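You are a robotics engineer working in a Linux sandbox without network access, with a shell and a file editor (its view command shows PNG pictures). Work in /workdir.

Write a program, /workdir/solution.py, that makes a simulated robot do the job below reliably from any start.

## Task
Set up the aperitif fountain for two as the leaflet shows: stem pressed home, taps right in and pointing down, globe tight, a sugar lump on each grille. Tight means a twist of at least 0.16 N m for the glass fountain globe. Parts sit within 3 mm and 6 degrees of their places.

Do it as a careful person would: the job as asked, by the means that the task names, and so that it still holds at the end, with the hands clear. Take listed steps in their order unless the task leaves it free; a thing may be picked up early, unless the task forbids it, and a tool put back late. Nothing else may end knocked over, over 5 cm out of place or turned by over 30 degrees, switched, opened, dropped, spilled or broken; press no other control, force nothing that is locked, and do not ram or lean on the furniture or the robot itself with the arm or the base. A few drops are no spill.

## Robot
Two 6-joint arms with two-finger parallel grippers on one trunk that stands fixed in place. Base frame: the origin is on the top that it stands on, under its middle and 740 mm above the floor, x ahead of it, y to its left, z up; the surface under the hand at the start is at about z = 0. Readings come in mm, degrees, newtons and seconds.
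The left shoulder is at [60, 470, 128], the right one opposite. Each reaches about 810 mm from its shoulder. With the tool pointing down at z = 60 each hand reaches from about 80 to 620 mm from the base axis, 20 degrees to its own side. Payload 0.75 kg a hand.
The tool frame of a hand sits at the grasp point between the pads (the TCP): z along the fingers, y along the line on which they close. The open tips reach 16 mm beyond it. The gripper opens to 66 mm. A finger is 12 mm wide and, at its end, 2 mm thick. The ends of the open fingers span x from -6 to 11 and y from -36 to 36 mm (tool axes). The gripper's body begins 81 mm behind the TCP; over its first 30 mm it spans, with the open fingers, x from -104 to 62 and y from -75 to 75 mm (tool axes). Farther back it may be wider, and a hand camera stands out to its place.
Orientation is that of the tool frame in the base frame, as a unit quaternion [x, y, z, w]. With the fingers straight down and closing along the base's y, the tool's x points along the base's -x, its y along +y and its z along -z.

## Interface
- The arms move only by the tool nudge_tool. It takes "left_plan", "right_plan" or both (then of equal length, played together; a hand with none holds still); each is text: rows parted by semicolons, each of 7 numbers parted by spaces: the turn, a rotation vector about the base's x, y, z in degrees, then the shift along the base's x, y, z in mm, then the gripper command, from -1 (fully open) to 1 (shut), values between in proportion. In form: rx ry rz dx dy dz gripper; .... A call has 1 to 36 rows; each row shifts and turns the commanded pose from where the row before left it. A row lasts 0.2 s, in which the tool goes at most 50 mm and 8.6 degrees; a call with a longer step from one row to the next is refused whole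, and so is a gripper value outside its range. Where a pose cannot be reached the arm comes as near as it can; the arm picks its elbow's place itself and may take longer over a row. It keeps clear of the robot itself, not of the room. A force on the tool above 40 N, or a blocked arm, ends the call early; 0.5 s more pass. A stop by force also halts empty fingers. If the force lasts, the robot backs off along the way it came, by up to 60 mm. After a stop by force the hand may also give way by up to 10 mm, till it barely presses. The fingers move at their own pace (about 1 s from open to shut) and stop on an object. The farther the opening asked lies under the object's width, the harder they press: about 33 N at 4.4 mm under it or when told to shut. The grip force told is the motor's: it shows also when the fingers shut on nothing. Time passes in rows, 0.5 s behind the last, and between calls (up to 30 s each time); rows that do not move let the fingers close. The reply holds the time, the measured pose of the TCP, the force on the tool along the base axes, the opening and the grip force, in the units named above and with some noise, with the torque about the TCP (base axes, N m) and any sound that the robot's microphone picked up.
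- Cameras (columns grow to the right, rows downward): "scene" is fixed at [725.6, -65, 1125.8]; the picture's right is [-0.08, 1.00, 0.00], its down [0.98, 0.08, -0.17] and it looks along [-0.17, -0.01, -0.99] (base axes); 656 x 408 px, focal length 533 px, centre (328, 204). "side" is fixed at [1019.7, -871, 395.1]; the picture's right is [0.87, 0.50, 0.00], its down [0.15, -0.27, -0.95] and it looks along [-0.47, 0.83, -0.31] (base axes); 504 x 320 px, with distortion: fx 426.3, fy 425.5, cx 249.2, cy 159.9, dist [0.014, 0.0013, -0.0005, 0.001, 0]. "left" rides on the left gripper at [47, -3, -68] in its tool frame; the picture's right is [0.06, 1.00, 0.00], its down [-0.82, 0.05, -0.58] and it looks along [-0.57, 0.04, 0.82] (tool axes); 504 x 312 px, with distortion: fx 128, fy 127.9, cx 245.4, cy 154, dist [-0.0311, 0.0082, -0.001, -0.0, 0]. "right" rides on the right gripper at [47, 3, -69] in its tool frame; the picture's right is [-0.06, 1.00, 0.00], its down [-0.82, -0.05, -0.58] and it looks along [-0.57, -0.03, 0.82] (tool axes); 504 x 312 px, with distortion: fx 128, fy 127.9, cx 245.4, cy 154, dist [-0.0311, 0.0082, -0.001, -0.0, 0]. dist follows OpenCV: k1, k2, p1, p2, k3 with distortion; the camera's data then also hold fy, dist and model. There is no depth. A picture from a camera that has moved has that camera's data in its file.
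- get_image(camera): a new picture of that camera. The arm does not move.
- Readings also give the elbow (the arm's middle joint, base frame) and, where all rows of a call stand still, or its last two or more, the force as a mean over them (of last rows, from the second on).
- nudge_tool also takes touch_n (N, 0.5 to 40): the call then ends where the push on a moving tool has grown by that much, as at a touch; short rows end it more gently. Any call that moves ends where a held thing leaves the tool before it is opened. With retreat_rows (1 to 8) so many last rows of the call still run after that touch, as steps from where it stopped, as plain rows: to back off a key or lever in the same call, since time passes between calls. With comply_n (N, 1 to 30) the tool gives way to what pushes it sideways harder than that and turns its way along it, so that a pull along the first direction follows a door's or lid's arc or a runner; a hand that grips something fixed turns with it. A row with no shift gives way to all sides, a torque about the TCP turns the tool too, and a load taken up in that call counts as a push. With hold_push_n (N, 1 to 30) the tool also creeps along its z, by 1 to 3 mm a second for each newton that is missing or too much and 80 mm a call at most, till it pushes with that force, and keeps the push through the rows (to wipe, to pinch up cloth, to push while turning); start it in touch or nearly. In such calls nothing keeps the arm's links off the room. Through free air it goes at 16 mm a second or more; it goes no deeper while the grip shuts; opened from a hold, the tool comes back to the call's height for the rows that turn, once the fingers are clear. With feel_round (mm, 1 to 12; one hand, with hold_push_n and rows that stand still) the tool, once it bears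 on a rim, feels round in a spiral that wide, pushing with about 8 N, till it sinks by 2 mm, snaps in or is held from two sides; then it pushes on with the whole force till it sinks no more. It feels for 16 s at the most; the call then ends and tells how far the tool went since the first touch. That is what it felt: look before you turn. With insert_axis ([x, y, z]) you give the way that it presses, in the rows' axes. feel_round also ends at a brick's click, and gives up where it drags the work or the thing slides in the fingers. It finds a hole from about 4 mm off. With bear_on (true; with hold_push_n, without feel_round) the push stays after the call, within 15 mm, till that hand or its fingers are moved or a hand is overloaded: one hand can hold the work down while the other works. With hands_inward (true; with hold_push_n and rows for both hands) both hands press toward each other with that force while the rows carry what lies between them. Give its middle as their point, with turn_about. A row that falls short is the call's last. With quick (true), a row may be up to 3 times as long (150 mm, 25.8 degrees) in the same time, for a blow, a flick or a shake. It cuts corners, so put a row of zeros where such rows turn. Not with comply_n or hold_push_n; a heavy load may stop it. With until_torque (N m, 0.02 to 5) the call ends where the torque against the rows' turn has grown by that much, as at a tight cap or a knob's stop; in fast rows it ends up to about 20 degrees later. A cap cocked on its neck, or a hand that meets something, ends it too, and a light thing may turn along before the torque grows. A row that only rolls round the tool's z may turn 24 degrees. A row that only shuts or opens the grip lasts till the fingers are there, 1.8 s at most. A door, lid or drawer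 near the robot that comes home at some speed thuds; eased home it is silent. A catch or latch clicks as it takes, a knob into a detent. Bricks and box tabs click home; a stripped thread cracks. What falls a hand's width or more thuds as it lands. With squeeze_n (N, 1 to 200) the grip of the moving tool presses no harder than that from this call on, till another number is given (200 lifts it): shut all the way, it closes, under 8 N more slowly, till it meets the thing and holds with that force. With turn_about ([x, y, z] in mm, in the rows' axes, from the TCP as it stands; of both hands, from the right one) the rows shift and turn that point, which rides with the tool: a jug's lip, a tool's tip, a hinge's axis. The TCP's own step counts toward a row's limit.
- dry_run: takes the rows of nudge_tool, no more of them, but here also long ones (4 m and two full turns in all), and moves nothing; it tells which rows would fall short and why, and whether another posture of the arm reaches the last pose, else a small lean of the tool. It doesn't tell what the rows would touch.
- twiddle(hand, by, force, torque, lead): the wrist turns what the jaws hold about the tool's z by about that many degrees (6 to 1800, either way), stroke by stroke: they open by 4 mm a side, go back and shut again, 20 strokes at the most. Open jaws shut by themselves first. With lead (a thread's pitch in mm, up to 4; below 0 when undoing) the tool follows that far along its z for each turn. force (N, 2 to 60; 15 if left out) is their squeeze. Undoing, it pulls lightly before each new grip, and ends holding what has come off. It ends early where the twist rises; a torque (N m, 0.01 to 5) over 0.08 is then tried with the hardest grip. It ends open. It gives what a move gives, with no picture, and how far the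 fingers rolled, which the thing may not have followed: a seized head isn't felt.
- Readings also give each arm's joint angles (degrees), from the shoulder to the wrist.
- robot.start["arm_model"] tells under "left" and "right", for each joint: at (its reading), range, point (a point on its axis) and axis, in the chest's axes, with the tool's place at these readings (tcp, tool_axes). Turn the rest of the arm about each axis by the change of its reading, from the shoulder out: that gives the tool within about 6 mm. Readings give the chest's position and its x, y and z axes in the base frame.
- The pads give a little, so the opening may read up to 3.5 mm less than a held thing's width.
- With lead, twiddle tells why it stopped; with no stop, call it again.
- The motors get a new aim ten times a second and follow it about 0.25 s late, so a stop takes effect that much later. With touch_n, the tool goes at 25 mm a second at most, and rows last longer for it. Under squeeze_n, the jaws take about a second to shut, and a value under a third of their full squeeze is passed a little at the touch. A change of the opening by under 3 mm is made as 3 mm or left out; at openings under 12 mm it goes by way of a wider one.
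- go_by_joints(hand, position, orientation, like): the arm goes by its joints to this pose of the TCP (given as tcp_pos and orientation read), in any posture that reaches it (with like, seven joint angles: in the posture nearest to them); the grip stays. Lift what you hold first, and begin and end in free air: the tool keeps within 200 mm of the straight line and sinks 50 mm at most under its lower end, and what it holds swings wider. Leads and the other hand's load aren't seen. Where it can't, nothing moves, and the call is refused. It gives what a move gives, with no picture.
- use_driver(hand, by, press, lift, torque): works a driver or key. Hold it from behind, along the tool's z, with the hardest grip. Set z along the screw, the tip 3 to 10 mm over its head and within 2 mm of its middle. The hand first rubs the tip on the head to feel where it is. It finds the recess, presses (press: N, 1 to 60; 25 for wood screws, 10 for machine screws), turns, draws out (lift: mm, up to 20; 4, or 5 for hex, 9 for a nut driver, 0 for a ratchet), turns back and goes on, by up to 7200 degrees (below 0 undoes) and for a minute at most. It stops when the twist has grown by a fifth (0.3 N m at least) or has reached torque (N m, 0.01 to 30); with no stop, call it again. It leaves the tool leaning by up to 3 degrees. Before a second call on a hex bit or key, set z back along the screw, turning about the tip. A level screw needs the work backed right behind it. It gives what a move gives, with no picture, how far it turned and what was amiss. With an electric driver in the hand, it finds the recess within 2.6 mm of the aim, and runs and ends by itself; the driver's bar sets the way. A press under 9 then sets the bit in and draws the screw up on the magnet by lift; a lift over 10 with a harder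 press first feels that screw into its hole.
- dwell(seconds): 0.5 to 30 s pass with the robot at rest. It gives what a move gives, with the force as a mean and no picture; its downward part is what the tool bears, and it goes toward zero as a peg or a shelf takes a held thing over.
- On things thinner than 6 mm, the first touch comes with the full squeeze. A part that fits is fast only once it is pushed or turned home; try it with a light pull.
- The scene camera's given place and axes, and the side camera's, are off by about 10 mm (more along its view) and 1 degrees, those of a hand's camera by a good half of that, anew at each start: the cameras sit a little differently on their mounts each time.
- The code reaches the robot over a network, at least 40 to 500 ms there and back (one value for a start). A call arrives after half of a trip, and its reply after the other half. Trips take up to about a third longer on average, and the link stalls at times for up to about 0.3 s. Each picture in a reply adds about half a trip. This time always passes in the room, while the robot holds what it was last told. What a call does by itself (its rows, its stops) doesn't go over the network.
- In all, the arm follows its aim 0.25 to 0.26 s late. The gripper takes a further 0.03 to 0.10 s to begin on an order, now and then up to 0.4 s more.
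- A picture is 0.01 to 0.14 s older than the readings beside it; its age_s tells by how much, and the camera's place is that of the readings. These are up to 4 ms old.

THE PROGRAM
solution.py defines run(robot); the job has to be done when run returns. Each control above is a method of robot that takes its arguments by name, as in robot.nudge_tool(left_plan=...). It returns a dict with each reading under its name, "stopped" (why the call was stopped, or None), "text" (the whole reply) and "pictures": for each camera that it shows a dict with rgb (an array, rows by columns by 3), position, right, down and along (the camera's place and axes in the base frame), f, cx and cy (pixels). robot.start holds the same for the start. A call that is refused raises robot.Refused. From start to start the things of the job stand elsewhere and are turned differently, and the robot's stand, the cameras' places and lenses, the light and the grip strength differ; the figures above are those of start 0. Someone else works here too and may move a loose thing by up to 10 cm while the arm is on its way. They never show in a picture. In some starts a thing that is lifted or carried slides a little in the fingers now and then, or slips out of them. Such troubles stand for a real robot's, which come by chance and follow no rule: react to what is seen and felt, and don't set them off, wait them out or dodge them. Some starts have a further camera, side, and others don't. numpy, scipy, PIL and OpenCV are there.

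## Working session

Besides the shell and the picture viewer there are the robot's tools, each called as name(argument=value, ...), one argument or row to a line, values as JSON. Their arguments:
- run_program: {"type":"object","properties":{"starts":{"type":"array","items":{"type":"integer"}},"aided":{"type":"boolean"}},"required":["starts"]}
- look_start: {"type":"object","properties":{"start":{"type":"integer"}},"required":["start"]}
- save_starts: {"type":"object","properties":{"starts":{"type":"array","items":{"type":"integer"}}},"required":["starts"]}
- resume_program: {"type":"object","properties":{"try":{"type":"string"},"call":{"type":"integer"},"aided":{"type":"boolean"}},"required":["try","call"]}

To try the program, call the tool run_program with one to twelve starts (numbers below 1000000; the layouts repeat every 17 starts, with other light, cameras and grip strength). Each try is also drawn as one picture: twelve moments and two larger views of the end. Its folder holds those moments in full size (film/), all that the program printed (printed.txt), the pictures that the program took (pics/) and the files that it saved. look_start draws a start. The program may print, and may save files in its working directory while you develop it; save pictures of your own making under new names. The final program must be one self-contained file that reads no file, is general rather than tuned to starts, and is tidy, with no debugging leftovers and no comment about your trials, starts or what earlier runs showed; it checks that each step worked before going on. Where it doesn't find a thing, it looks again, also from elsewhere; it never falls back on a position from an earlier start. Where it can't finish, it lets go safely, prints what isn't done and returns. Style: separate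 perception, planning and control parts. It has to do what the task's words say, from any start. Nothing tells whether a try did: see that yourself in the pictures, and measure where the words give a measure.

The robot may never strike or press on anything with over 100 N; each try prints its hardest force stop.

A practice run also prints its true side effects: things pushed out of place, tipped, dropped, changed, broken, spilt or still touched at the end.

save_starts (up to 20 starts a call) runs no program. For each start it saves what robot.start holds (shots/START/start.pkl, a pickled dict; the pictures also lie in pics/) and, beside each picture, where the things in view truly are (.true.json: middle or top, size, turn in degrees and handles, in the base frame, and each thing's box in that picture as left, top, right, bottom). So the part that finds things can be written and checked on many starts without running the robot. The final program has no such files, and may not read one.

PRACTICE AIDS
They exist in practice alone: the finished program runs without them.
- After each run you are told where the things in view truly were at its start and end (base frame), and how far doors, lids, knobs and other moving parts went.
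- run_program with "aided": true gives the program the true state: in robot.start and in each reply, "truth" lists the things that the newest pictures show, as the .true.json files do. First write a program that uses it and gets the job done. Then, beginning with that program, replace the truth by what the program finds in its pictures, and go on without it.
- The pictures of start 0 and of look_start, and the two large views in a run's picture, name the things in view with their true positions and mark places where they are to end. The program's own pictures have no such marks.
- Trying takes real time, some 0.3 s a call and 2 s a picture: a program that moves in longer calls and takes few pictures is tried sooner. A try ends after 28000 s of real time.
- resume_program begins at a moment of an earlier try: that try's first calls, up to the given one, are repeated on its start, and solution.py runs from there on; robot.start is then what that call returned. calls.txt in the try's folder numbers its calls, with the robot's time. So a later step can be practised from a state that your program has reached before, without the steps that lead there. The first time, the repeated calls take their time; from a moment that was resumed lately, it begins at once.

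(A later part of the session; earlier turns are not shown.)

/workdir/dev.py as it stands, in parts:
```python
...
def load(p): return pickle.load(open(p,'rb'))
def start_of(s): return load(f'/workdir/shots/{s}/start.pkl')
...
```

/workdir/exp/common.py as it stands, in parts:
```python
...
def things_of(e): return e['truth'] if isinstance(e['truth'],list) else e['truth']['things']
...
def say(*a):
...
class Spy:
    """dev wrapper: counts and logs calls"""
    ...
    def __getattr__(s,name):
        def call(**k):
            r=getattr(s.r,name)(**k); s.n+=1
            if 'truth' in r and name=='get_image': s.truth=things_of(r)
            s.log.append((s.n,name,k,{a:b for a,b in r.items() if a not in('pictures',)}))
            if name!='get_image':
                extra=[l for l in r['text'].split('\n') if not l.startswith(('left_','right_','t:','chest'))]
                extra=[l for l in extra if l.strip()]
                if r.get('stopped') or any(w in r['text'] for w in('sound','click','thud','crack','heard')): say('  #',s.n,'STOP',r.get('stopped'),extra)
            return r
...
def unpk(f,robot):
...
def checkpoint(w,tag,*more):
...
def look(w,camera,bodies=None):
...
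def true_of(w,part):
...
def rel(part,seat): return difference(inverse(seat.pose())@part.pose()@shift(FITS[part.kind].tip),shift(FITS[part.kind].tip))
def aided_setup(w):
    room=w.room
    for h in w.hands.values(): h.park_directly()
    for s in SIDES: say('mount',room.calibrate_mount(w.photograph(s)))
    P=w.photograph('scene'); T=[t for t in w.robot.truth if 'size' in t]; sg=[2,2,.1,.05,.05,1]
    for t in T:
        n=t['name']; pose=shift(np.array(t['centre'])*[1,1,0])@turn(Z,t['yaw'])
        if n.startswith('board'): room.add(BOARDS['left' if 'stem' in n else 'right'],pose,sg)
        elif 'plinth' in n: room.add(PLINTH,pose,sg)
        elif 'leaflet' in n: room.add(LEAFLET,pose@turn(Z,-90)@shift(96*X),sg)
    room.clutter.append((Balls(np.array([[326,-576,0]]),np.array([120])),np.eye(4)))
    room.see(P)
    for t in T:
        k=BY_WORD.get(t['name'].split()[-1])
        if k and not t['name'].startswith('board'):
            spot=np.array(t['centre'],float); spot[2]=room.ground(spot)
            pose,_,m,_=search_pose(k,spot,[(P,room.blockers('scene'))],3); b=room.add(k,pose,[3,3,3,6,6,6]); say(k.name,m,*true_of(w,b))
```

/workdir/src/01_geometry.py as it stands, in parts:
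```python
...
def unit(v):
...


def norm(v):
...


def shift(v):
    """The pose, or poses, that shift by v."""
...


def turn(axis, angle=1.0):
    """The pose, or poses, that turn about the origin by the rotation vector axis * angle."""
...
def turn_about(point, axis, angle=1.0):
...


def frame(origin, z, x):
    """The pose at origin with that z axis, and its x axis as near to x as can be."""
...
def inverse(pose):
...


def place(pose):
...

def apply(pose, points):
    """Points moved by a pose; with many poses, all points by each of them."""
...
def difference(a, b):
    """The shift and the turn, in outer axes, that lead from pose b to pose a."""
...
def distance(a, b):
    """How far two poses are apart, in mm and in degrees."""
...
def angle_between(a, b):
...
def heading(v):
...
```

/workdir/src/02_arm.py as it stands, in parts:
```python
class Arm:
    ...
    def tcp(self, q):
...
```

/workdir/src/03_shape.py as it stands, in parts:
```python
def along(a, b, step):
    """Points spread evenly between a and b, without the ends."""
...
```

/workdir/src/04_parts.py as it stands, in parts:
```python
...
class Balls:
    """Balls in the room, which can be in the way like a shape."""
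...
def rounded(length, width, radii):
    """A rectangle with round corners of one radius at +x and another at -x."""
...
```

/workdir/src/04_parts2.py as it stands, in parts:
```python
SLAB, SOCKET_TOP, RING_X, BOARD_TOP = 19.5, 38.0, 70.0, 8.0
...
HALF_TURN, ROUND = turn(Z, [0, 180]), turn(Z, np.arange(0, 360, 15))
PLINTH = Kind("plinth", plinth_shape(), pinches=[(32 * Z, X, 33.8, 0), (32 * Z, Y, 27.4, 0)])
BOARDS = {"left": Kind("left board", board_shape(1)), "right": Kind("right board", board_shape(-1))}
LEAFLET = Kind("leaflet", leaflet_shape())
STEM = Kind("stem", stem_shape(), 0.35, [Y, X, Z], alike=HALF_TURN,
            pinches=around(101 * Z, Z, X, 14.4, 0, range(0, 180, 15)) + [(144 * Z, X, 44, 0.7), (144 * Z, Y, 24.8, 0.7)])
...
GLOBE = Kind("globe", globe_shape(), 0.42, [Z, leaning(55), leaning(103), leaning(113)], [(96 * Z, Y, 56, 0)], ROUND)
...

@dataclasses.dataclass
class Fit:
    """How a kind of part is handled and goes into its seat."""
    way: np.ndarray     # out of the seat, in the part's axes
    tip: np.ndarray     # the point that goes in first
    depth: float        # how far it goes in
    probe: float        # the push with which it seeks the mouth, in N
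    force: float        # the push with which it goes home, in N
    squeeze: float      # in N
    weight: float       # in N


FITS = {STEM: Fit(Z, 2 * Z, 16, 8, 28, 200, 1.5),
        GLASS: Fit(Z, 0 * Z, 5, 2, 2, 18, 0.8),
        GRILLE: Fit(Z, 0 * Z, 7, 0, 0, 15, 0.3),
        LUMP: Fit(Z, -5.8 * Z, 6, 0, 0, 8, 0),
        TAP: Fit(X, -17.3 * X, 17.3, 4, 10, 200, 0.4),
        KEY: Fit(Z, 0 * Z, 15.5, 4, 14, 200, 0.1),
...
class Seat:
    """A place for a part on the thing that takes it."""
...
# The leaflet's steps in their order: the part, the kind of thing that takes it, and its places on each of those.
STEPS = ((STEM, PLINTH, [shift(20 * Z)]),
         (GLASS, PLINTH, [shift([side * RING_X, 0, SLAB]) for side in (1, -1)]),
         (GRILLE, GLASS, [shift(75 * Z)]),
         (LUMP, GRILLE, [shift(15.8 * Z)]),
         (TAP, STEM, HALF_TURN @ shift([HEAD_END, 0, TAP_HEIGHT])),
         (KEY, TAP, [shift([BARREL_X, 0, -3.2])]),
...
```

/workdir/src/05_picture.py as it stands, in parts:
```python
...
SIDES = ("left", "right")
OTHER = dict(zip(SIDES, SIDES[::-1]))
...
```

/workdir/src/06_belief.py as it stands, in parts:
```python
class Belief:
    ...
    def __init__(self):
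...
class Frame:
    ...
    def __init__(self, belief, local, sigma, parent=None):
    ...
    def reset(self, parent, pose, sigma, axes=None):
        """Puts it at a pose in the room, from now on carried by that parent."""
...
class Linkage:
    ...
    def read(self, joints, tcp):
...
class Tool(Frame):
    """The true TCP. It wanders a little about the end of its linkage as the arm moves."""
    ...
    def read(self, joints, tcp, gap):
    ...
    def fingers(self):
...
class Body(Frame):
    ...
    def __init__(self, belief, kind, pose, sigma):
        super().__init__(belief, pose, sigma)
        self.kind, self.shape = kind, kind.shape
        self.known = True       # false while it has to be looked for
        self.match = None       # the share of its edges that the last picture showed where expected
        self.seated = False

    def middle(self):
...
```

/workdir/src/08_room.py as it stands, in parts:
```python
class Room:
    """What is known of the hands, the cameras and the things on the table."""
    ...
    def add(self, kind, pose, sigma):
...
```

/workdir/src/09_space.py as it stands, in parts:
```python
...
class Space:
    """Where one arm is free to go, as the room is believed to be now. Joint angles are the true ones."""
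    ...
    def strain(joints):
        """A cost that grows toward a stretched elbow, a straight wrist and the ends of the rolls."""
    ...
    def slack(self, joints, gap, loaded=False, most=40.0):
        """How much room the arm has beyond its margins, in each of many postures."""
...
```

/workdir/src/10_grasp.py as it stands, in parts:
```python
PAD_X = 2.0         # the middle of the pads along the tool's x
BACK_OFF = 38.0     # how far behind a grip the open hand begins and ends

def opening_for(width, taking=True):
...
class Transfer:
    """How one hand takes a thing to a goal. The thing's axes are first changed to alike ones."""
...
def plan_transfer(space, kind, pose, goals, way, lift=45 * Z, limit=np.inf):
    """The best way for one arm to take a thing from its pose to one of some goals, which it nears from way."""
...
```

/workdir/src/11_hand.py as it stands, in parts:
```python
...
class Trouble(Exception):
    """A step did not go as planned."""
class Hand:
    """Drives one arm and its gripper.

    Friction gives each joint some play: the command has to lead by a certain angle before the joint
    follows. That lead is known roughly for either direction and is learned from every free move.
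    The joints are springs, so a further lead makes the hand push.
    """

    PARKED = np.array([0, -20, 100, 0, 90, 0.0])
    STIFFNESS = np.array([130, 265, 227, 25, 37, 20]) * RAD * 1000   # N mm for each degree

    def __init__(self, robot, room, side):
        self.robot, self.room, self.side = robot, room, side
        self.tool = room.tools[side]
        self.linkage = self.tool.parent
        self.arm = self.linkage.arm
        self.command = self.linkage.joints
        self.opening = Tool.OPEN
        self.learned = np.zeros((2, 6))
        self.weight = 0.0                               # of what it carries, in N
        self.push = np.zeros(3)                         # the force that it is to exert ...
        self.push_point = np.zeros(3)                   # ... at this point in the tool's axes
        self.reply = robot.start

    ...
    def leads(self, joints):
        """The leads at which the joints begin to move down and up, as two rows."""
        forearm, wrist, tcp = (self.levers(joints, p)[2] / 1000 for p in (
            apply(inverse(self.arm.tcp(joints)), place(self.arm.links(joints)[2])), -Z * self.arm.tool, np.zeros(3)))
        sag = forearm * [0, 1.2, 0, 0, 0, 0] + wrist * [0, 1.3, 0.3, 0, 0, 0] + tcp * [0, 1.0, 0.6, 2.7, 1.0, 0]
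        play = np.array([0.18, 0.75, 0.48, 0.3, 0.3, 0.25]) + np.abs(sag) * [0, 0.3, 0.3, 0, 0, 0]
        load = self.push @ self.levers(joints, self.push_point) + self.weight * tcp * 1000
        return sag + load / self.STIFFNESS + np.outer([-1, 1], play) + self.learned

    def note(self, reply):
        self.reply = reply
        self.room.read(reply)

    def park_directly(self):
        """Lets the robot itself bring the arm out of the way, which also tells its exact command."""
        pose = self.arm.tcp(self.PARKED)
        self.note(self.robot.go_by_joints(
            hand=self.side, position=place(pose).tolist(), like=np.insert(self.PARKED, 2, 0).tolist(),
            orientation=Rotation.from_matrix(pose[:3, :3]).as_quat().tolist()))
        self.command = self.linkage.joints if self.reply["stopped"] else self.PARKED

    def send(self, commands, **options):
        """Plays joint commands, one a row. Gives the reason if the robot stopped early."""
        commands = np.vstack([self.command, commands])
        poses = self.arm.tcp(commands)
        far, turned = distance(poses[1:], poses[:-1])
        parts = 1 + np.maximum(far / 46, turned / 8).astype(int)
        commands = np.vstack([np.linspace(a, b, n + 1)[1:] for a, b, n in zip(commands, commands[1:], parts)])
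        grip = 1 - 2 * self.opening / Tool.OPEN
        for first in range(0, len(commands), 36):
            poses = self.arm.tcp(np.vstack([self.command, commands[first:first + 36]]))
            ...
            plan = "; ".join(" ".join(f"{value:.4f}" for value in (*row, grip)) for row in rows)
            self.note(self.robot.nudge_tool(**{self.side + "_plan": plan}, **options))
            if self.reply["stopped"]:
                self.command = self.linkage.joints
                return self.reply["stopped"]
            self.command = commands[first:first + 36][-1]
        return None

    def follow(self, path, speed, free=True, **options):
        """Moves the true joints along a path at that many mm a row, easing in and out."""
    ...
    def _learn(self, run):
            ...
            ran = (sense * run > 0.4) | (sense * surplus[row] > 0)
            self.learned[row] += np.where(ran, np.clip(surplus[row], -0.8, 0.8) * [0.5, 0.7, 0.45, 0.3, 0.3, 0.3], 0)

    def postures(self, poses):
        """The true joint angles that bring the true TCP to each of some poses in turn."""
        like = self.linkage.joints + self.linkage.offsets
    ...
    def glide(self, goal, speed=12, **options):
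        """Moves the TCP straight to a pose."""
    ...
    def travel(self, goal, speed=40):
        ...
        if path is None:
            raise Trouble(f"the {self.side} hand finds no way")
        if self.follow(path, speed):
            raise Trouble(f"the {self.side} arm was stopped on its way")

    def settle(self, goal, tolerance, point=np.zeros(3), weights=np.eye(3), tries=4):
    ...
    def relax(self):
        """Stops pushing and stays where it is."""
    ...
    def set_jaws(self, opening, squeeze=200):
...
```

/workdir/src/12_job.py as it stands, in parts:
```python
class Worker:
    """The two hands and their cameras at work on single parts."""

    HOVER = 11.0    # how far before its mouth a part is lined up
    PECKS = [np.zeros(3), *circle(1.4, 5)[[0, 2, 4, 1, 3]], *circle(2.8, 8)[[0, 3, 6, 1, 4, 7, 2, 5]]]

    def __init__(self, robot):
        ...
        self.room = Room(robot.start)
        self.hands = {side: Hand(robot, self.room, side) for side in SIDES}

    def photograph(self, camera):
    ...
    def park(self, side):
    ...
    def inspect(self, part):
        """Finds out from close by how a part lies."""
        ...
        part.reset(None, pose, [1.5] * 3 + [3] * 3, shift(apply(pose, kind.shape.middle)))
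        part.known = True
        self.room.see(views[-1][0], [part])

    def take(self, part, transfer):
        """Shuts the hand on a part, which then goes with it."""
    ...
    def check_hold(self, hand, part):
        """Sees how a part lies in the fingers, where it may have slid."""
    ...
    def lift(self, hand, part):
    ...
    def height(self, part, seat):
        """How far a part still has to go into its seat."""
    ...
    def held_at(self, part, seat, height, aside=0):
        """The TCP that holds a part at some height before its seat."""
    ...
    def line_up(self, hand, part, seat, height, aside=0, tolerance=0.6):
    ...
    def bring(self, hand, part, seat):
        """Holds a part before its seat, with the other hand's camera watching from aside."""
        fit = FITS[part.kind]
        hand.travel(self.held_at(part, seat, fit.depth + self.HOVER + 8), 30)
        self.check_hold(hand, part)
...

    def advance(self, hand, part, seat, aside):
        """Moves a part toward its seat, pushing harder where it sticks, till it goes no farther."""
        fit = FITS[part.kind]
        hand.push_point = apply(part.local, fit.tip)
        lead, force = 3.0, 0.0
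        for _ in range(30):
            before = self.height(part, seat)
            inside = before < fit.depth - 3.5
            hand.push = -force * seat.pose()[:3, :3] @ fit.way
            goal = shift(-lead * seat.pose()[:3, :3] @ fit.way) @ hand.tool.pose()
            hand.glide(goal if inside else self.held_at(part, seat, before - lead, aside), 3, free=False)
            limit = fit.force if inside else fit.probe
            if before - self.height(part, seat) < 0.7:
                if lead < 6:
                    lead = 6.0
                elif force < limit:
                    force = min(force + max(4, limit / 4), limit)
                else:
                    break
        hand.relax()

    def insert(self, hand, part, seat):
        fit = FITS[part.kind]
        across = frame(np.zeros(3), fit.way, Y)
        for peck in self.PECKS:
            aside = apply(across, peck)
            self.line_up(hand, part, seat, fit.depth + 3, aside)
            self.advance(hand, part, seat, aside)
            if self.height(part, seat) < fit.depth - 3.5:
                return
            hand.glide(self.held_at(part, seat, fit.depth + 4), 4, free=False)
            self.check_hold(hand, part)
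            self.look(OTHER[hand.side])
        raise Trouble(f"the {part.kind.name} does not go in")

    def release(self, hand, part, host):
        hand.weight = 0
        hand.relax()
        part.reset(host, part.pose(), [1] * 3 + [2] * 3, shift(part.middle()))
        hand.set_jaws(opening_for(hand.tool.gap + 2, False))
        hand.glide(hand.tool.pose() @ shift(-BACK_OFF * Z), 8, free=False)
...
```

```bash
cd /workdir
python3 - <<'EOF'
p='/workdir/src/11_hand.py'; s=open(p).read()
s=s.replace("np.array([130, 265, 227, 25, 37, 20])","np.array([170, 270, 400, 62, 65, 10])")
s=s.replace('''    def __init__(self, robot, room, side):
        self.robot, self.room, self.side = robot, room, side
''','''    def __init__(self, robot, room, side, pair):
        self.robot, self.room, self.side, self.pair = robot, room, side, pair
''')
s=s.replace('''        self.command = self.linkage.joints
        self.opening = Tool.OPEN
''','''        self.command, self.command_sure = self.linkage.joints, False
        self.opening = Tool.OPEN
        self.pinch = np.zeros(3)                        # the point between the pads at which it holds
        self.heard = ""
''')
i=s.index("    def note(self, reply):"); j=s.index("    def send(self")
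s=s[:i]+'''    def note(self, reply):
        """Takes in a reply. A stop makes the robot command both arms to where they are."""
        self.reply = reply
        self.heard += str(reply.get("heard", ""))
        self.room.read(reply)
        for hand in self.pair.values() if reply["stopped"] else ():
            hand.command, hand.command_sure = hand.linkage.joints, False
        return reply["stopped"]

    def command_directly(self, joints):
        """Lets the robot itself go to a posture, which also tells its exact command."""
        pose = self.arm.tcp(joints)
        if not self.note(self.robot.go_by_joints(
                hand=self.side, position=place(pose).tolist(), like=np.insert(joints, 2, 0).tolist(),
                orientation=Rotation.from_matrix(pose[:3, :3]).as_quat().tolist())):
            self.command, self.command_sure = joints, True

'''+s[j:]
s=s.replace('''            self.note(self.robot.nudge_tool(**{self.side + "_plan": plan}, **options))
            if self.reply["stopped"]:
                self.command = self.linkage.joints
                return self.reply["stopped"]
''','''            if self.note(self.robot.nudge_tool(**{self.side + "_plan": plan}, **options)):
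                return self.reply["stopped"]
''')
s=s.replace('''            self.learned[row] += np.where(ran, np.clip(surplus[row], -0.8, 0.8) * [0.5, 0.7, 0.45, 0.3, 0.3, 0.3], 0)
''','''            self.learned[row] += np.where(ran, np.clip(surplus[row], -0.8, 0.8) * [0.5, 0.7, 0.45, 0.3, 0.3, 0.3], 0)
        middle, half = self.learned.mean(0), np.diff(self.learned, axis=0)[0] / 2
        self.learned = middle + np.outer([-1, 1], np.clip(half, -0.6 * self.PLAY, self.PLAY))
''')
s=s.replace("        play = np.array([0.18, 0.75, 0.48, 0.3, 0.3, 0.25]) + np.abs","        play = self.PLAY + np.abs")
s=s.replace("    STIFFNESS =","    PLAY = np.array([0.18, 0.75, 0.48, 0.3, 0.3, 0.25])\n    STIFFNESS =")
s=s.replace('''        if self.follow(path, speed):
            raise Trouble(f"the {self.side} arm was stopped on its way")
''','''        if self.follow(path, speed) or f"{self.side} forearm leant" in self.reply["text"]:
            raise Trouble(f"the {self.side} arm met something on its way")
        if not self.command_sure and space.slack(posture, self.tool.gap, True) > 15:
            self.command_directly(self.command)
''')
open(p,'w').write(s)

p='/workdir/src/06_belief.py'; s=open(p).read()
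s=s.replace("        self.seated = False\n","        self.inspected = False  # whether it has been seen from close by since it was last moved\n        self.seat = None\n")
open(p,'w').write(s)

p='/workdir/src/04_parts2.py'; s=open(p).read()
s=s.replace("    force: float        # the push with which it goes home, in N\n","    force: float        # the most push with which it goes home, in N\n")
s=s.replace("FITS = {STEM: Fit(Z, 2 * Z, 16, 8, 28, 200, 1.5),","FITS = {STEM: Fit(Z, 2 * Z, 16, 6, 28, 200, 1.5),")
s=s.replace("@dataclasses.dataclass\nclass Seat:","@dataclasses.dataclass(eq=False)\nclass Seat:")
s=s.replace("shift(20 * Z)","shift(20.3 * Z)")
open(p,'w').write(s)

p='/workdir/src/10_grasp.py'; s=open(p).read()
s+='''

def plan_seating(room, part, seat):
    """The best transfer of a part to a seat, by either hand."""
    fit, best = FITS[part.kind], Transfer(np.inf)
    way = seat.pose()[:3, :3] @ fit.way * (fit.depth + HOVER)
    for side in SIDES:
        plan = plan_transfer(Space(room, side, [part], alone=True), part.kind, part.pose(), seat.pose()[None], way, limit=best.cost)
        best = plan if plan.side else best
    return best


def plan_plinth(room, plinth):
    """A transfer that slides the plinth to where the arms reach both of its ends well; None if it may stay."""
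    spaces = [Space(room, side, [plinth], alone=True) for side in SIDES]
    shifts = np.array([(x, y, 0) for x in range(0, -130, -10) for y in range(-60, 61, 15)], float)
    goals = shift(shifts) @ plinth.pose()
    slants = turn(Z, [90, -90])[:, None] @ turn(Y, 180 - 46) @ HALF_TURN
    tools = (HALF_TURN @ shift([RING_X, 0, 115]))[:, None] @ slants.reshape(-1, 4, 4)
    left, right = (np.minimum(space.strain(space.postures(goals[:, None, None] @ tools)).min(2), 4) for space in spaces)
    costs = (left + right[:, ::-1]).min(1) + np.where(shifts.any(1), 0.5 + norm(shifts) / 90, 0)
    outline = np.column_stack([rounded(250, 120, (45, 29)), np.full(28, 4)])
    rim = apply(plinth.pose(), np.vstack([along(a, b, 8) for a, b in zip(outline, np.roll(outline, 1, 0))]))

    def clearance(move):
        points = np.vstack([rim + move, rim + move + 14 * Z])
        return min(shape.clearance(apply(inverse(pose), points)).min() for shape, pose in spaces[0].obstacles)

    for i in np.argsort(costs):
        if not shifts[i].any():
            return None
        if all(clearance(move) > min(clearance(0) - 1, 18) for move in [shifts[i], *along(0 * Z, shifts[i], 15)]):
            plans = [plan_transfer(space, PLINTH, plinth.pose(), goals[[i]], 0 * Z, 0 * Z) for space in spaces]
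            if any(plan.side for plan in plans):
                return min(plans, key=lambda plan: plan.cost)
    return None


def plan_stroke(space, pose, choices, costs):
    """The longest turn, clockwise about the z of a pose, that one of some grips allows.

    Gives that grip as it is at the beginning, and the angle.
    """
    step, count = 6, 60
    turned = turn(Z, -step * np.arange(count)) @ choices[:, None]
    joints = space.postures(pose @ turned)
    good = space.strain(joints) < 1.3
    good[good] = space.slack(joints[good], Tool.OPEN) > 5
    onward = good & np.roll(good, -1, 1) & (np.abs(np.roll(joints, -1, 1) - joints).max(2) < 3 * step)
    runs = np.cumprod([np.roll(onward, -i, 1) for i in range(20)], 0)
    strains = np.minimum(space.strain(joints), 9)
    merit = sum(run * (1 - 0.4 * np.roll(strains, -i, 1)) for i, run in enumerate(runs)) - 8 * costs[:, None]
    row, first = np.unravel_index(merit.argmax(), merit.shape)
    return turned[row, first], step * runs[:, row, first].sum()
'''
s=s.replace("BACK_OFF = 38.0 ","HOVER = 19.0        # how far before the mouth of its seat a carried part first stops\nBACK_OFF = 38.0 ")
open(p,'w').write(s)

p='/workdir/src/12_job.py'; s=open(p).read()
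s=s.replace("    HOVER = 11.0    # how far before its mouth a part is lined up\n","")
s=s.replace("fit.depth + self.HOVER + 8","fit.depth + HOVER")
s=s.replace("        self.hands = {side: Hand(robot, self.room, side) for side in SIDES}\n","        self.hands = {}\n        self.hands.update((side, Hand(robot, self.room, side, self.hands)) for side in SIDES)\n")
s=s.replace("        part.known = True\n","        part.known = part.inspected = True\n")
i=s.index("    def advance(self")
s=s[:i]+'''    def advance(self, hand, part, seat, aside):
        """Moves a part toward its seat, pushing harder where it sticks, till it snaps in or goes no farther."""
        fit = FITS[part.kind]
        hand.push_point, hand.heard = apply(part.local, fit.tip), ""
        lead, force, gap = 3.0, 0.0, hand.tool.gap
        for _ in range(30):
            before, inward = self.height(part, seat), -seat.pose()[:3, :3] @ fit.way
            inside = before < fit.depth - 3.5
            hand.push = force * inward
            goal = shift(lead * inward) @ hand.tool.pose() if inside else self.held_at(part, seat, before - lead, aside)
            if hand.glide(goal, 3, free=False) or abs(hand.tool.gap - gap) > 2:
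                raise Trouble(f"the {part.kind.name} came loose in the fingers")
            limit = fit.force if inside else fit.probe
            if hand.heard or self.height(part, seat) < -5:
                break
            if before - self.height(part, seat) < 0.7:
                if lead < 5:
                    lead = 5.0
                elif force < limit:
                    force = min(force + max(3, limit / 6), limit)
                else:
                    break
        hand.relax()

    def insert(self, hand, part, seat):
        fit = FITS[part.kind]
        across = frame(np.zeros(3), fit.way, Y)
        for peck in self.PECKS:
            aside = apply(across, peck)
            self.line_up(hand, part, seat, fit.depth + 3, aside)
            self.advance(hand, part, seat, aside)
            if self.height(part, seat) < fit.depth - 3.5:
                return
            hand.glide(self.held_at(part, seat, fit.depth + 4), 4, free=False)
            self.check_hold(hand, part)
            self.look(OTHER[hand.side])
        raise Trouble(f"the {part.kind.name} does not go in")

    def let_go(self, hand, part, host):
        hand.weight = 0
        hand.relax()
        part.reset(host, part.pose(), [1] * 3 + [2] * 3, shift(part.middle()))
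        hand.set_jaws(opening_for(hand.tool.gap + 1, False))

    def back_off(self, hand):
        hand.glide(hand.tool.pose() @ shift(-BACK_OFF * Z), 8, free=False)

    def drag(self, plinth, transfer):
        """Slides the plinth over the table by its socket."""
        hand = self.take(plinth, transfer)
        goal, force = transfer.goal @ transfer.grip, 8
        hand.push_point = hand.pinch
        for _ in range(8):
            rest = (place(goal) - place(hand.tool.pose())) * [1, 1, 0]
            if norm(rest) < 10:
                break
            hand.push = force * unit(rest)
            before = hand.tool.pose()
            hand.glide(shift(unit(rest) * min(norm(rest), 40)) @ frame(place(before), goal[:3, 2], goal[:3, 0]), 8, free=False)
            force = min(force + 4 * (distance(hand.tool.pose(), before)[0] < 0.7 * min(norm(rest), 40)), 24)
        hand.relax()
        hand.set_jaws(opening_for(transfer.width))
        flat = frame(place(plinth.pose()) * [1, 1, 0], Z, transfer.goal[:3, 0])
        plinth.reset(None, flat, [4, 4, 0.3, 0.1, 0.1, 4])
        self.look(hand.side)
        self.back_off(hand)
        self.look(hand.side)

    def stroke(self, hand, globe, seat, sweep, **options):
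        """Turns the held globe clockwise about its stud."""
        shares = np.linspace(0, 1, 1 + sweep // 3)[1:]
        start = self.held_at(globe, seat, self.height(globe, seat))
        axis = seat.pose()
        return hand.follow(hand.postures(turn_about(place(axis), axis[:3, 2], -sweep * shares) @ start), 18, free=False, **options)
'''
open(p,'w').write(s)

p='/workdir/exp/common.py'; s=open(p).read()
s=s.replace("h.park_directly()","h.command_directly(Hand.PARKED)")
s=s.replace("    P=w.photograph('scene'); T=[t for t in w.robot.truth if 'size' in t]; sg=[2,2,.1,.05,.05,1]\n","""    P=w.photograph('scene'); T=[t for t in w.robot.truth if 'size' in t]; sg=[2,2,.1,.05,.05,1]
    T+=[t for t in things_of(w.robot.start) if 'size' in t and t['name'] not in [u['name'] for u in T]]; say([t['name'].split()[-1] for t in T])
""")
s=s.replace("if r.get('stopped') or any(w in r['text'] for w in('sound','click','thud','crack','heard')): say('  #',s.n,'STOP',r.get('stopped'),extra)","extra=[l for l in extra if 'joints allow' not in l]\n                if extra or r.get('stopped'): say('  #',s.n,extra)")
open(p,'w').write(s)
EOF
cat > exp/a1.py <<'EOF'

def run(robot):
    spy=Spy(robot)
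    try: main(spy)
    except Exception: traceback.print_exc(); say(traceback.format_exc())
    pickle.dump(spy.log,open('log.pkl','wb'))
def main(robot):
    ck=open('/workdir/exp/resume.txt').read().split()
    if ck: robot.n,w=unpk(ck[0],robot)[:2]; room=w.room; room.read(robot.start)
    else:
        w=Worker(robot); room=w.room; aided_setup(w)
        plinth=[b for b in room.bodies if b.kind is PLINTH][0]
        tr=plan_plinth(room,plinth)
        if tr: say('drag',tr.side,tr.cost,place(tr.goal)); w.drag(plinth,tr); say('dragged',*true_of(w,plinth)); w.park(tr.side)
    plinth=[b for b in room.bodies if b.kind is PLINTH][0]
    for kind,hostkind,locs in STEPS:
        while True:
            seats=[Seat(h,l) for h in room.bodies if h.kind is hostkind for l in locs if not any(b.seat and b.seat.host is h and np.allclose(b.seat.local,l) for b in room.bodies)]
            parts=[b for b in room.bodies if b.kind is kind and not b.seat]
            if not parts: break
            checkpoint(w,kind.name.split()[-1])
            for part in parts:
                if not part.inspected: w.inspect(part); say('inspected',kind.name,*true_of(w,part))
            plans=[[(plan_seating(room,p,s),p,s) for s in seats] for p in parts]; say('costs',np.array([[x[0].cost for x in r] for r in plans]))
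            pairs=min(([plans[i][j] for i,j in enumerate(o)] for o in itertools.permutations(range(len(seats)))),key=lambda ps:sum(min(p[0].cost,20) for p in ps))
            tr,part,seat=max(pairs,key=lambda p:p[0].cost if p[0].side else -1); fit=FITS[kind]
            say('plan',tr.side,tr.cost,tr.width,'tilt at goal',float(angle_between((tr.goal@tr.grip)[:3,2],-Z)),'x up',float((tr.goal@tr.grip)[2,0]),place(tr.grip))
            w.park(OTHER[tr.side])
            hand=w.take(part,tr); say('taken',difference(inverse(part.local),tr.grip))
            w.lift(hand,part); say('lifted',difference(inverse(part.local),tr.grip),*true_of(w,part))
            if kind is GLOBE:
                g,sweep=plan_stroke(Space(room,hand.side,alone=True),seat.pose(),inverse(part.local)[None],np.zeros(1)); part.local=inverse(g); say('sweep',sweep)
            w.bring(hand,part,seat); say('brought',rel(part,seat),*true_of(w,part),*true_of(w,plinth)); checkpoint(w,'brought',part,seat,tr)
            if kind is GLOBE: return
            w.insert(hand,part,seat); say('inserted',rel(part,seat))
            w.let_go(hand,part,seat.host); w.back_off(hand)
            for s in SIDES: w.look(s)
            say('released',rel(part,seat),*true_of(w,part),*true_of(w,plinth)); part.seat=seat
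            for s in SIDES: w.park(s)
EOF
echo > exp/resume.txt; ./build.sh exp/common.py exp/a1.py
cat > t6.py <<'EOF'
exec(open('/workdir/dev.py').read())
for s in range(17):
    st=start_of(s); room=Room(st); th={}
    for c in ['scene','side','left','right']:
        try: d=json.load(open(f'shots/{s}/pics/000_{c}.true.json'))
        except: continue
        for t in d['things']: th[(t['name'],str(t.get('centre')))]=t
    for t in th.values():
        if 'size' not in t: continue
        n=t['name']; pose=shift(np.array(t['centre'])*[1,1,0])@turn(Z,t['yaw']); sg=np.zeros(6)
        if n.startswith('board'): room.add(BOARDS['left' if 'stem' in n else 'right'],pose,sg)
        elif 'plinth' in n: pl=room.add(PLINTH,pose,sg)
        elif 'leaflet' in n: room.add(LEAFLET,pose@turn(Z,-90)@shift(96*X),sg)
        else: room.clutter.append((Balls(np.array([t['centre']]),np.array([min(max(t['size'])/2,50)])),np.eye(4)))
    t=time.time(); tr=plan_plinth(room,pl)
    print(s,place(pl.pose()),round(heading(pl.pose()[:3,0])),tr and (tr.side,round(tr.cost,1),place(tr.goal)-place(pl.pose()),tr.width),round(time.time()-t,1))
EOF
python3 t6.py
```

```text
1901 solution.py
0 [503. -35.   0.] 3 ('right', np.float64(0.1), array([-40., -30.,   0.]), np.float64(33.8)) 0.1
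1 [471. -81.   0.] -163 ('right', np.float64(0.1), array([-20.,  30.,   0.]), np.float64(33.8)) 0.0
2 [533. -24.   0.] -144 ('left', np.float64(0.3), array([-30., -15.,   0.]), np.float64(33.8)) 0.0
3 [447.  36.   0.] -12 None 0.0
4 [491.  -7.   0.] 20 None 0.0
5 [534.  84.   0.] 16 None 3.4
6 [546.  57.   0.] 6 ('left', np.float64(0.0), array([-50.,  15.,   0.]), np.float64(33.8)) 0.0
7 [489.  93.   0.] 166 ('right', np.float64(0.6), array([-40.,  15.,   0.]), np.float64(33.8)) 0.1
8 [538.  87.   0.] 1 ('left', np.float64(0.0), array([-50.,   0.,   0.]), np.float64(33.8)) 0.0
9 [479. -17.   0.] -10 None 0.0
10 [546. -11.   0.] -28 ('left', np.float64(0.3), array([-40.,  15.,   0.]), np.float64(27.4)) 0.1
11 [502.   6.   0.] -158 None 0.0
12 [499. -32.   0.] -175 ('right', np.float64(0.1), array([-40., -30.,   0.]), np.float64(33.8)) 0.1
13 [510. -16.   0.] -20 None 0.0
14 [545.   4.   0.] -135 ('right', np.float64(0.7), array([-70., -15.,   0.]), np.float64(27.4)) 0.1
15 [472. -13.   0.] 94 None 0.0
16 [534. -16.   0.] -170 ('right', np.float64(0.1), array([-60.,  30.,   0.]), np.float64(27.4)) 0.1
```

run_program(
  starts=[3],
  aided=true,
)

```text
start 3: the program ran to its end; ended at 698 s after 395 calls; force stops 0; side effects: none; picture: runs/013_start3/film.png
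truly, at the start (base frame, mm): marble fountain plinth middle [447.0, 36.0, 19.0], turned -12.0 degrees; aperitif glass middle [512.0, -185.0, 49.0], turned 60.0 degrees; sugar grille middle [639.0, -171.0, 16.0], turned 79.0 degrees; sugar lump middle [595.0, -369.0, 14.0], turned 131.0 degrees; brass fountain tap middle [537.0, -297.0, 28.0], turned -90.0 degrees; black tap key middle [516.0, -478.0, 8.0], turned -10.0 degrees; aperitif glass middle [493.0, 183.0, 49.0], turned 4.0 degrees; sugar grille middle [618.0, 289.0, 16.0], turned 176.0 degrees; sugar lump middle [589.0, 454.0, 11.0], turned 140.0 degrees; brass fountain tap middle [484.0, 411.0, 18.0], turned -60.0 degrees; black tap key middle [577.0, 334.0, 16.0], turned 103.0 degrees; fountain stem middle [404.0, 315.0, 20.0], turned 100.0 degrees; glass fountain globe middle [391.0, -180.0, 60.0], turned 124.0 degrees; striped t-shirt middle [326.0, -576.0, 31.0], its own corners (two of the hem, then the upper outer ends) [[292.0, -548.0, 2.0], [350.0, -559.0, 1.0], [412.0, -544.0, 1.0], [278.0, -613.0, 1.0]], the middle of its top edge [390.0, -595.0, 19.0], 20% lying open; aperitif fountain leaflet middle [193.0, -32.0, 133.0], turned 91.0 degrees; board with fountain stem middle [514.0, 305.0, 15.0], turned 87.0 degrees
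truly, at the end (base frame, mm): marble fountain plinth middle [447.0, 36.0, 19.0], turned -12.0 degrees; aperitif glass middle [515.0, 19.0, 65.0], turned 78.0 degrees; sugar grille middle [517.0, 29.0, 106.0], turned 178.0 degrees; sugar lump middle [518.0, 33.0, 112.0], turned 168.0 degrees; brass fountain tap middle [537.0, -297.0, 28.0], turned -90.0 degrees; black tap key middle [516.0, -478.0, 8.0], turned -10.0 degrees; aperitif glass middle [378.0, 50.0, 61.0], turned 93.0 degrees; sugar grille middle [378.0, 50.0, 103.0], turned -151.0 degrees; sugar lump middle [603.0, 471.0, 9.0], turned 152.0 degrees; brass fountain tap middle [484.0, 411.0, 18.0], turned -60.0 degrees; black tap key middle [577.0, 334.0, 16.0], turned 103.0 degrees; fountain stem middle [447.0, 36.0, 104.0], turned -13.0 degrees; glass fountain globe middle [391.0, -180.0, 60.0], turned 124.0 degrees; board with fountain stem middle [514.0, 305.0, 15.0], turned 87.0 degrees; striped t-shirt middle [326.0, -576.0, 31.0], its own corners (two of the hem, then the upper outer ends) [[292.0, -548.0, 2.0], [350.0, -559.0, 1.0], [412.0, -544.0, 1.0], [278.0, -613.0, 1.0]], the middle of its top edge [390.0, -595.0, 19.0], 20% lying open; board with fountain globe middle [512.0, -305.0, 15.0], turned 90.0 degrees
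Traceback (most recent call last):
  File "solution.py", line 1866, in run
    try: main(spy)
         ~~~~^^^^^
  File "solution.py", line 1891, in main
    hand=w.take(part,tr); say('taken',difference(inverse(part.local),tr.grip))
  File "solution.py", line 1649, in take
    raise Trouble(f"the fingers did not shut on the {part.kind.name} as planned")
<run_path>.Trouble: the fingers did not shut on the sugar lump as planned
```

```bash
cd /workdir; grep -v "glide\|  look" runs/013_start3/trace.txt | cut -c1-250 | tail -n +15
```

```text
globe 0.84 [391.0, -180.0, 60.0] 124.00 0 est [ 390.62 -181.5    56.27] -1.45 0.22
== checkpoint 5 stem
    travel 6 l q [ 19.  25.  72.   6. 100.  19.] miss 
    travel 8 l q [-21.  25. 111.  57.  90. -76.] miss 
inspected stem [404.0, 315.0, 20.0] 100.00 89 est [403.75 315.2   21.16] 98.78 89.40
costs [[1.79]]
plan left 1.79 44.00 tilt at goal 60.00 x up 0.87 [  0.    10.53 147.77]
    travel 10 l q [  14.   46.   54.    8.  111. -153.] miss [ 1.2  1.8  0.5  0.  -0.3 -0.1]
    jaws 16 (0, 200) gap 44.10 grip 24.90
taken [ 0.    0.75 -0.88 -0.16  0.    0.  ]
lifted [ 0.16 -0.09  2.42 14.3  -0.1   0.02] [404.0, 313.0, 47.0] 99.00 76 est [403.88 311.32  47.49] 99.10 75.88
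    travel 20 l q [ 34.  34.  56.  42.  78. 108.] miss [-0.9 -0.2 -4.3  0.2  0.6 -0.1]
    travel 22 r q [ 30.  21.  91.  56.  54. -59.] miss 
brought [ 0.2  -3.29 23.02 -0.81 -0.45 -0.04] [446.0, 34.0, 127.0] -12.00 1 est [445.45  33.03 127.91] -12.33 0.99 [447.0, 36.0, 19.0] -12.00 0 est [446.36  34.9   19.1 ] -12.29 0.06
== checkpoint 26 brought
  # 56 ['heard: snap']
inserted [ 2.4  -8.17 -0.96 -2.81 -0.75 -0.14]
    jaws 59 (52.9,) gap 52.90 grip 0.00
released [ 4.27 -5.97  0.21 -2.13 -1.99 -0.33] [447.0, 36.0, 104.0] -13.00 0 est [447.1   31.78 105.  ] -12.57 2.98 [447.0, 36.0, 19.0] -12.00 0 est [446.37  34.82  19.1 ] -12.28 0.06
    travel 63 l q [ -0. -21. 100.   0.  90.  -0.] miss 
    travel 64 r q [ -0. -20. 100.   0.  90.  -0.] miss 
== checkpoint 64 glass
    travel 65 r q [ 21.  27.  70.  21.  77. 105.] miss 
    travel 67 r q [   1.   31.   93.   74.   76. -124.] miss 
inspected glass [512.0, -185.0, 49.0] 60.00 0 est [ 511.71 -188.48   50.13] -2.73 2.12
    travel 69 l q [  44.   28.   69.  -19.   81. -100.] miss 
    travel 71 l q [   4.   30.   95.   70.   78. -119.] miss 
inspected glass [493.0, 183.0, 49.0] 4.00 0 est [492.74 180.61  48.46] 4.06 3.63
costs [[0.04 1.22]
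 [0.43 0.  ]]
plan right 0.04 51.70 tilt at goal 59.94 x up 0.87 [ 0.93 -3.48 68.77]
    travel 73 l q [ -0. -20. 100.   0.  90.  -0.] miss 
    travel 75 r q [ 11.  20. 108.  82.  49.  61.] miss [ 0.6  0.2  1.1  0.2 -0.  -0.2]
    jaws 79 (0, 18) gap 50.00 grip 14.50
taken [-0.24  0.91  0.43  0.08  0.02  0.  ]
lifted [-0.1  -0.26  2.6  -7.26  0.01  0.2 ] [512.0, -184.0, 93.0] 60.00 0 est [ 514.06 -182.94   93.24] -33.03 8.01
    travel 82 r q [ 34.  51.  46.  55.  62. 102.] miss [ 0.1 -1.7 -0.6  0.1  0.1 -0.2]
    travel 84 l q [  35.   17.  103.   57.   27. -130.] miss 
brought [ 0.66 -0.18  7.58  0.75 -0.7   0.22] [513.0, 16.0, 70.0] 80.00 8 est [515.06  19.09  68.28] -11.99 1.02 [447.0, 36.0, 19.0] -12.00 0 est [446.66  34.58  19.16] -12.22 0.08
== checkpoint 88 brought
inserted [-1.41  5.3   1.29  1.61  1.3  -0.73]
    jaws 165 (59.0,) gap 59.10 grip 0.00
released [-1.38  2.83  0.81 -1.27  1.06 -0.63] [516.0, 17.0, 66.0] 79.00 17 est [515.19  23.64  61.45] -12.84 1.72 [447.0, 36.0, 19.0] -12.00 0 est [446.61  34.56  19.11] -12.20 0.14
    travel 169 l q [ -0. -20. 100.   0.  90.  -0.] miss 
    travel 170 r q [ -0. -20. 100.  -0.  90.  -0.] miss 
== checkpoint 170 glass
costs [[0.]]
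plan left 0.00 51.70 tilt at goal 20.05 x up 0.34 [-2.91  0.   71.14]
    travel 171 l q [ 25.  32.  67.  18.  81. 104.] miss [-0.6  0.9 -0.9 -0.3  0.3  0.1]
    jaws 180 (0, 18) gap 50.00 grip 15.00
taken [-0.08 -0.    0.48  0.    0.13  0.  ]
lifted [ 1.93 -0.39  0.82  0.3  -1.87  0.29] [492.0, 183.0, 93.0] 4.00 0 est [491.54 183.13  92.67] -100.33 1.97
    travel 184 l q [  58.   27.   76.  -20.   66. -125.] miss [ 0.3 -1.  -1.2  0.2 -0.3 -0.5]
    travel 186 r q [ 32.  42.  61.  55.  80. -71.] miss 
brought [ 2.62 -1.94 12.15  1.11 -1.54 -0.02] [380.0, 48.0, 73.0] 93.00 1 est [379.06  46.38  72.69] -12.20 1.84 [447.0, 36.0, 19.0] -12.00 0 est [446.57  34.49  19.09] -12.16 0.14
== checkpoint 191 brought
inserted [ 4.4   2.63  0.67  0.35 -1.15 -0.2 ]
    jaws 204 (59.0,) gap 59.10 grip 0.00
released [ 4.8   1.98  1.06  2.92 -3.84  0.22] [378.0, 50.0, 61.0] 93.00 0 est [380.16  48.81  61.47] -12.02 4.76 [447.0, 36.0, 19.0] -12.00 0 est [446.6   34.5   19.08] -12.15 0.15
    travel 209 l q [ -0. -20.  99.   0.  91.  -0.] miss 
    travel 210 r q [  0. -21. 100.  -0.  90.   0.] miss 
== checkpoint 210 grille
    travel 211 r q [ 25.  43.  47.   5.  71. 142.] miss 
    travel 213 r q [ 39.  29.  90. -57.  35.  80.] miss 
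inspected grille [639.0, -171.0, 16.0] 78.00 0 est [ 640.46 -173.17   15.56] -6.28 1.67
    travel 215 l q [  27.   39.   56.  -17.   79. -118.] miss 
    travel 217 l q [  -6.   33.   99.   84.   61. -122.] miss 
inspected grille [618.0, 289.0, 16.0] 176.00 0 est [617.68 288.4   16.39] 14.65 0.54
costs [[2.11 1.06]
 [ inf 0.63]]
plan right 2.11 58.40 tilt at goal 48.63 x up -0.75 [ 1.85 -6.9  20.6 ]
    travel 219 l q [ -0. -20. 100.   0.  90.  -0.] miss 
    travel 220 r q [ 38.  41.  76. -56.  41.  81.] miss [ 1.5  1.9 -0.3  0.1 -0.2 -0.1]
    jaws 224 (0, 15) gap 57.10 grip 14.80
taken [-0.2   0.75  0.75 -0.06 -0.02  0.  ]
lifted [-0.56  0.77  0.07  0.27 -1.06 -0.07] [640.0, -173.0, 57.0] 78.00 0 est [ 640.65 -173.94   57.43] -111.45 0.66
    travel 227 r q [ 35.  53.  34.  46.  68. -67.] miss [-0.8  1.2  0.2 -0.2 -0.1  0.1]
    travel 229 l q [26. 40. 57. 48. 70. 15.] miss 
brought [-1.94 -1.57 12.21 -0.82  0.08 -0.04] [515.0, 25.0, 115.0] 178.00 3 est [514.36  23.88 115.95] -12.30 2.73 [447.0, 36.0, 19.0] -12.00 0 est [446.61  34.82  19.07] -12.17 0.16
== checkpoint 233 brought
inserted [ 0.85  3.6   0.55  1.05  0.78 -0.38]
    jaws 278 (65.5,) gap 66.00 grip 0.00
released [ 0.85  3.19  1.35  3.8   0.17 -0.37] [516.0, 30.0, 106.0] 177.00 14 est [517.51  27.39 104.69] -11.97 2.28 [447.0, 36.0, 19.0] -12.00 0 est [446.65  34.8   19.1 ] -12.15 0.16
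    travel 282 l q [ -0. -20.  99.  -0.  90.  -0.] miss 
    travel 283 r q [ -0. -20. 100.  -0.  90.   0.] miss 
== checkpoint 283 grille
costs [[0.64]]
plan left 0.64 58.40 tilt at goal 32.96 x up 0.54 [-6.99  1.87 20.53]
    travel 284 l q [  9.  37.  72.  27.  57. 118.] miss [ 0.5 -1.   0.3 -0.3 -0.2  0.1]
    jaws 289 (0, 15) gap 57.10 grip 13.90
taken [ 1.96 -0.53  0.62 -0.08 -0.28 -0.  ]
lifted [ 3.07 -0.49  0.56 -1.23  3.1  -0.1 ] [618.0, 289.0, 61.0] 176.00 0 est [617.96 288.69  61.88] -44.30 4.31
    travel 293 l q [  60.   19.   86.  -24.   55. -135.] miss [-1.7 -0.2  0.2 -0.1 -0.2 -0.3]
    travel 295 r q [ 30.  43.  61.  70.  84. -76.] miss 
brought [-1.07 -2.37 10.79 -0.55  1.27 -0.06] [375.0, 47.0, 114.0] -151.00 2 est [374.79  45.56 113.9 ] -11.50 3.16 [447.0, 36.0, 19.0] -12.00 0 est [446.67  34.83  19.1 ] -12.17 0.13
== checkpoint 299 brought
inserted [ 2.87 -0.61  0.5  -1.23 -2.07  0.01]
    jaws 323 (66.0,) gap 66.00 grip 0.20
released [-0.34 -0.8  -0.08 -2.58  2.85  0.31] [378.0, 50.0, 103.0] -151.00 0 est [376.82  47.57 103.18] -11.27 0.62 [447.0, 36.0, 19.0] -12.00 0 est [446.67  34.83  19.09] -12.16 0.13
    travel 328 l q [ -1. -20. 100.   0.  90.  -1.] miss 
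    travel 329 r q [  0. -20. 100.  -0.  90.   0.] miss 
== checkpoint 329 lump
    travel 330 r q [-1. 41. 60. 22. 80. 83.] miss 
    travel 332 r q [ 29.  40.  74. -49.  75. 106.] miss 
inspected sugar lump [595.0, -369.0, 14.0] 130.00 0 est [ 595.65 -370.64   14.2 ] 129.05 0.37
    travel 334 l q [-8. 44. 56. 17. 86. 82.] miss 
    travel 336 l q [ 19.  37.  84. -59.  65. 112.] miss 
inspected sugar lump [589.0, 454.0, 11.0] 140.00 22 est [588.82 455.16  11.99] 138.68 18.80
costs [[2.46 2.87]
 [ inf 1.06]]
plan right 2.46 27 tilt at goal 52.05 x up -0.79 [-0.   -7.14 12.1 ]
    travel 338 l q [ -0. -20.  99.   0.  91.  -1.] miss 
    travel 339 r q [  -4.   22.  110.   82.   32. -111.] miss [-0.5 -1.4 -0.3 -0.1  0.  -0.2]
    jaws 345 (0, 8) gap 26.50 grip 6.80
taken [0.   1.49 1.04 0.3  0.   0.  ]
lifted [-0.43  0.38  0.8  -0.51 -0.78 -0.97] [597.0, -370.0, 61.0] 130.00 0 est [ 596.37 -371.68   60.94] -49.46 1.52
    travel 348 r q [ 37.  41.  57.  46.  47. -63.] miss [-1.3  0.1  0.8 -0.1 -0.1 -0. ]
    travel 350 l q [ 31.  25. 110. 132.  47. -55.] miss 
brought [-2.18 -0.75 10.3  -0.22 -0.13 -0.11] [516.0, 28.0, 122.0] 168.00 1 est [515.46  26.37 122.73] -11.32 2.03 [447.0, 36.0, 19.0] -12.00 0 est [446.64  34.71  19.07] -12.17 0.12
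== checkpoint 355 brought
inserted [-0.7   4.56  2.46  1.68  0.05 -0.51]
    jaws 377 (35.5,) gap 35.50 grip 0.10
released [-0.06  4.48  1.76 -0.01  1.39 -0.75] [518.0, 33.0, 112.0] 168.00 13 est [518.69  31.3  114.28] -12.19 3.17 [447.0, 36.0, 19.0] -12.00 0 est [446.64  34.71  19.07] -12.17 0.12
    travel 381 l q [  0. -20.  99.   0.  91.   0.] miss 
    travel 382 r q [ -0. -20. 100.  -0.  90.  -0.] miss 
== checkpoint 382 lump
costs [[1.05]]
plan left 1.05 18 tilt at goal 10.62 x up 0.18 [-3.88  0.   13.99]
    travel 383 l q [-10.  37.  73.  28.  72. 121.] miss [-2.  -4.2 -2.  -0.6  0.3  0.1]
    jaws 393 (0, 8) gap 0.00 grip 13.50
    jaws 394 (np.int64(33),) gap 33.00 grip 0.10
Traceback (most recent call last):
  File "solution.py", line 1866, in run
    try: main(spy)
         ~~~~^^^^^
  File "solution.py", line 1891, in main
    hand=w.take(part,tr); say('taken',difference(inverse(part.local),tr.grip))
  File "solution.py", line 1649, in take
    raise Trouble(f"the fingers did not shut on the {part.kind.name} as planned")
<run_path>.Trouble: the fingers did not shut on the sugar lump as planned
```

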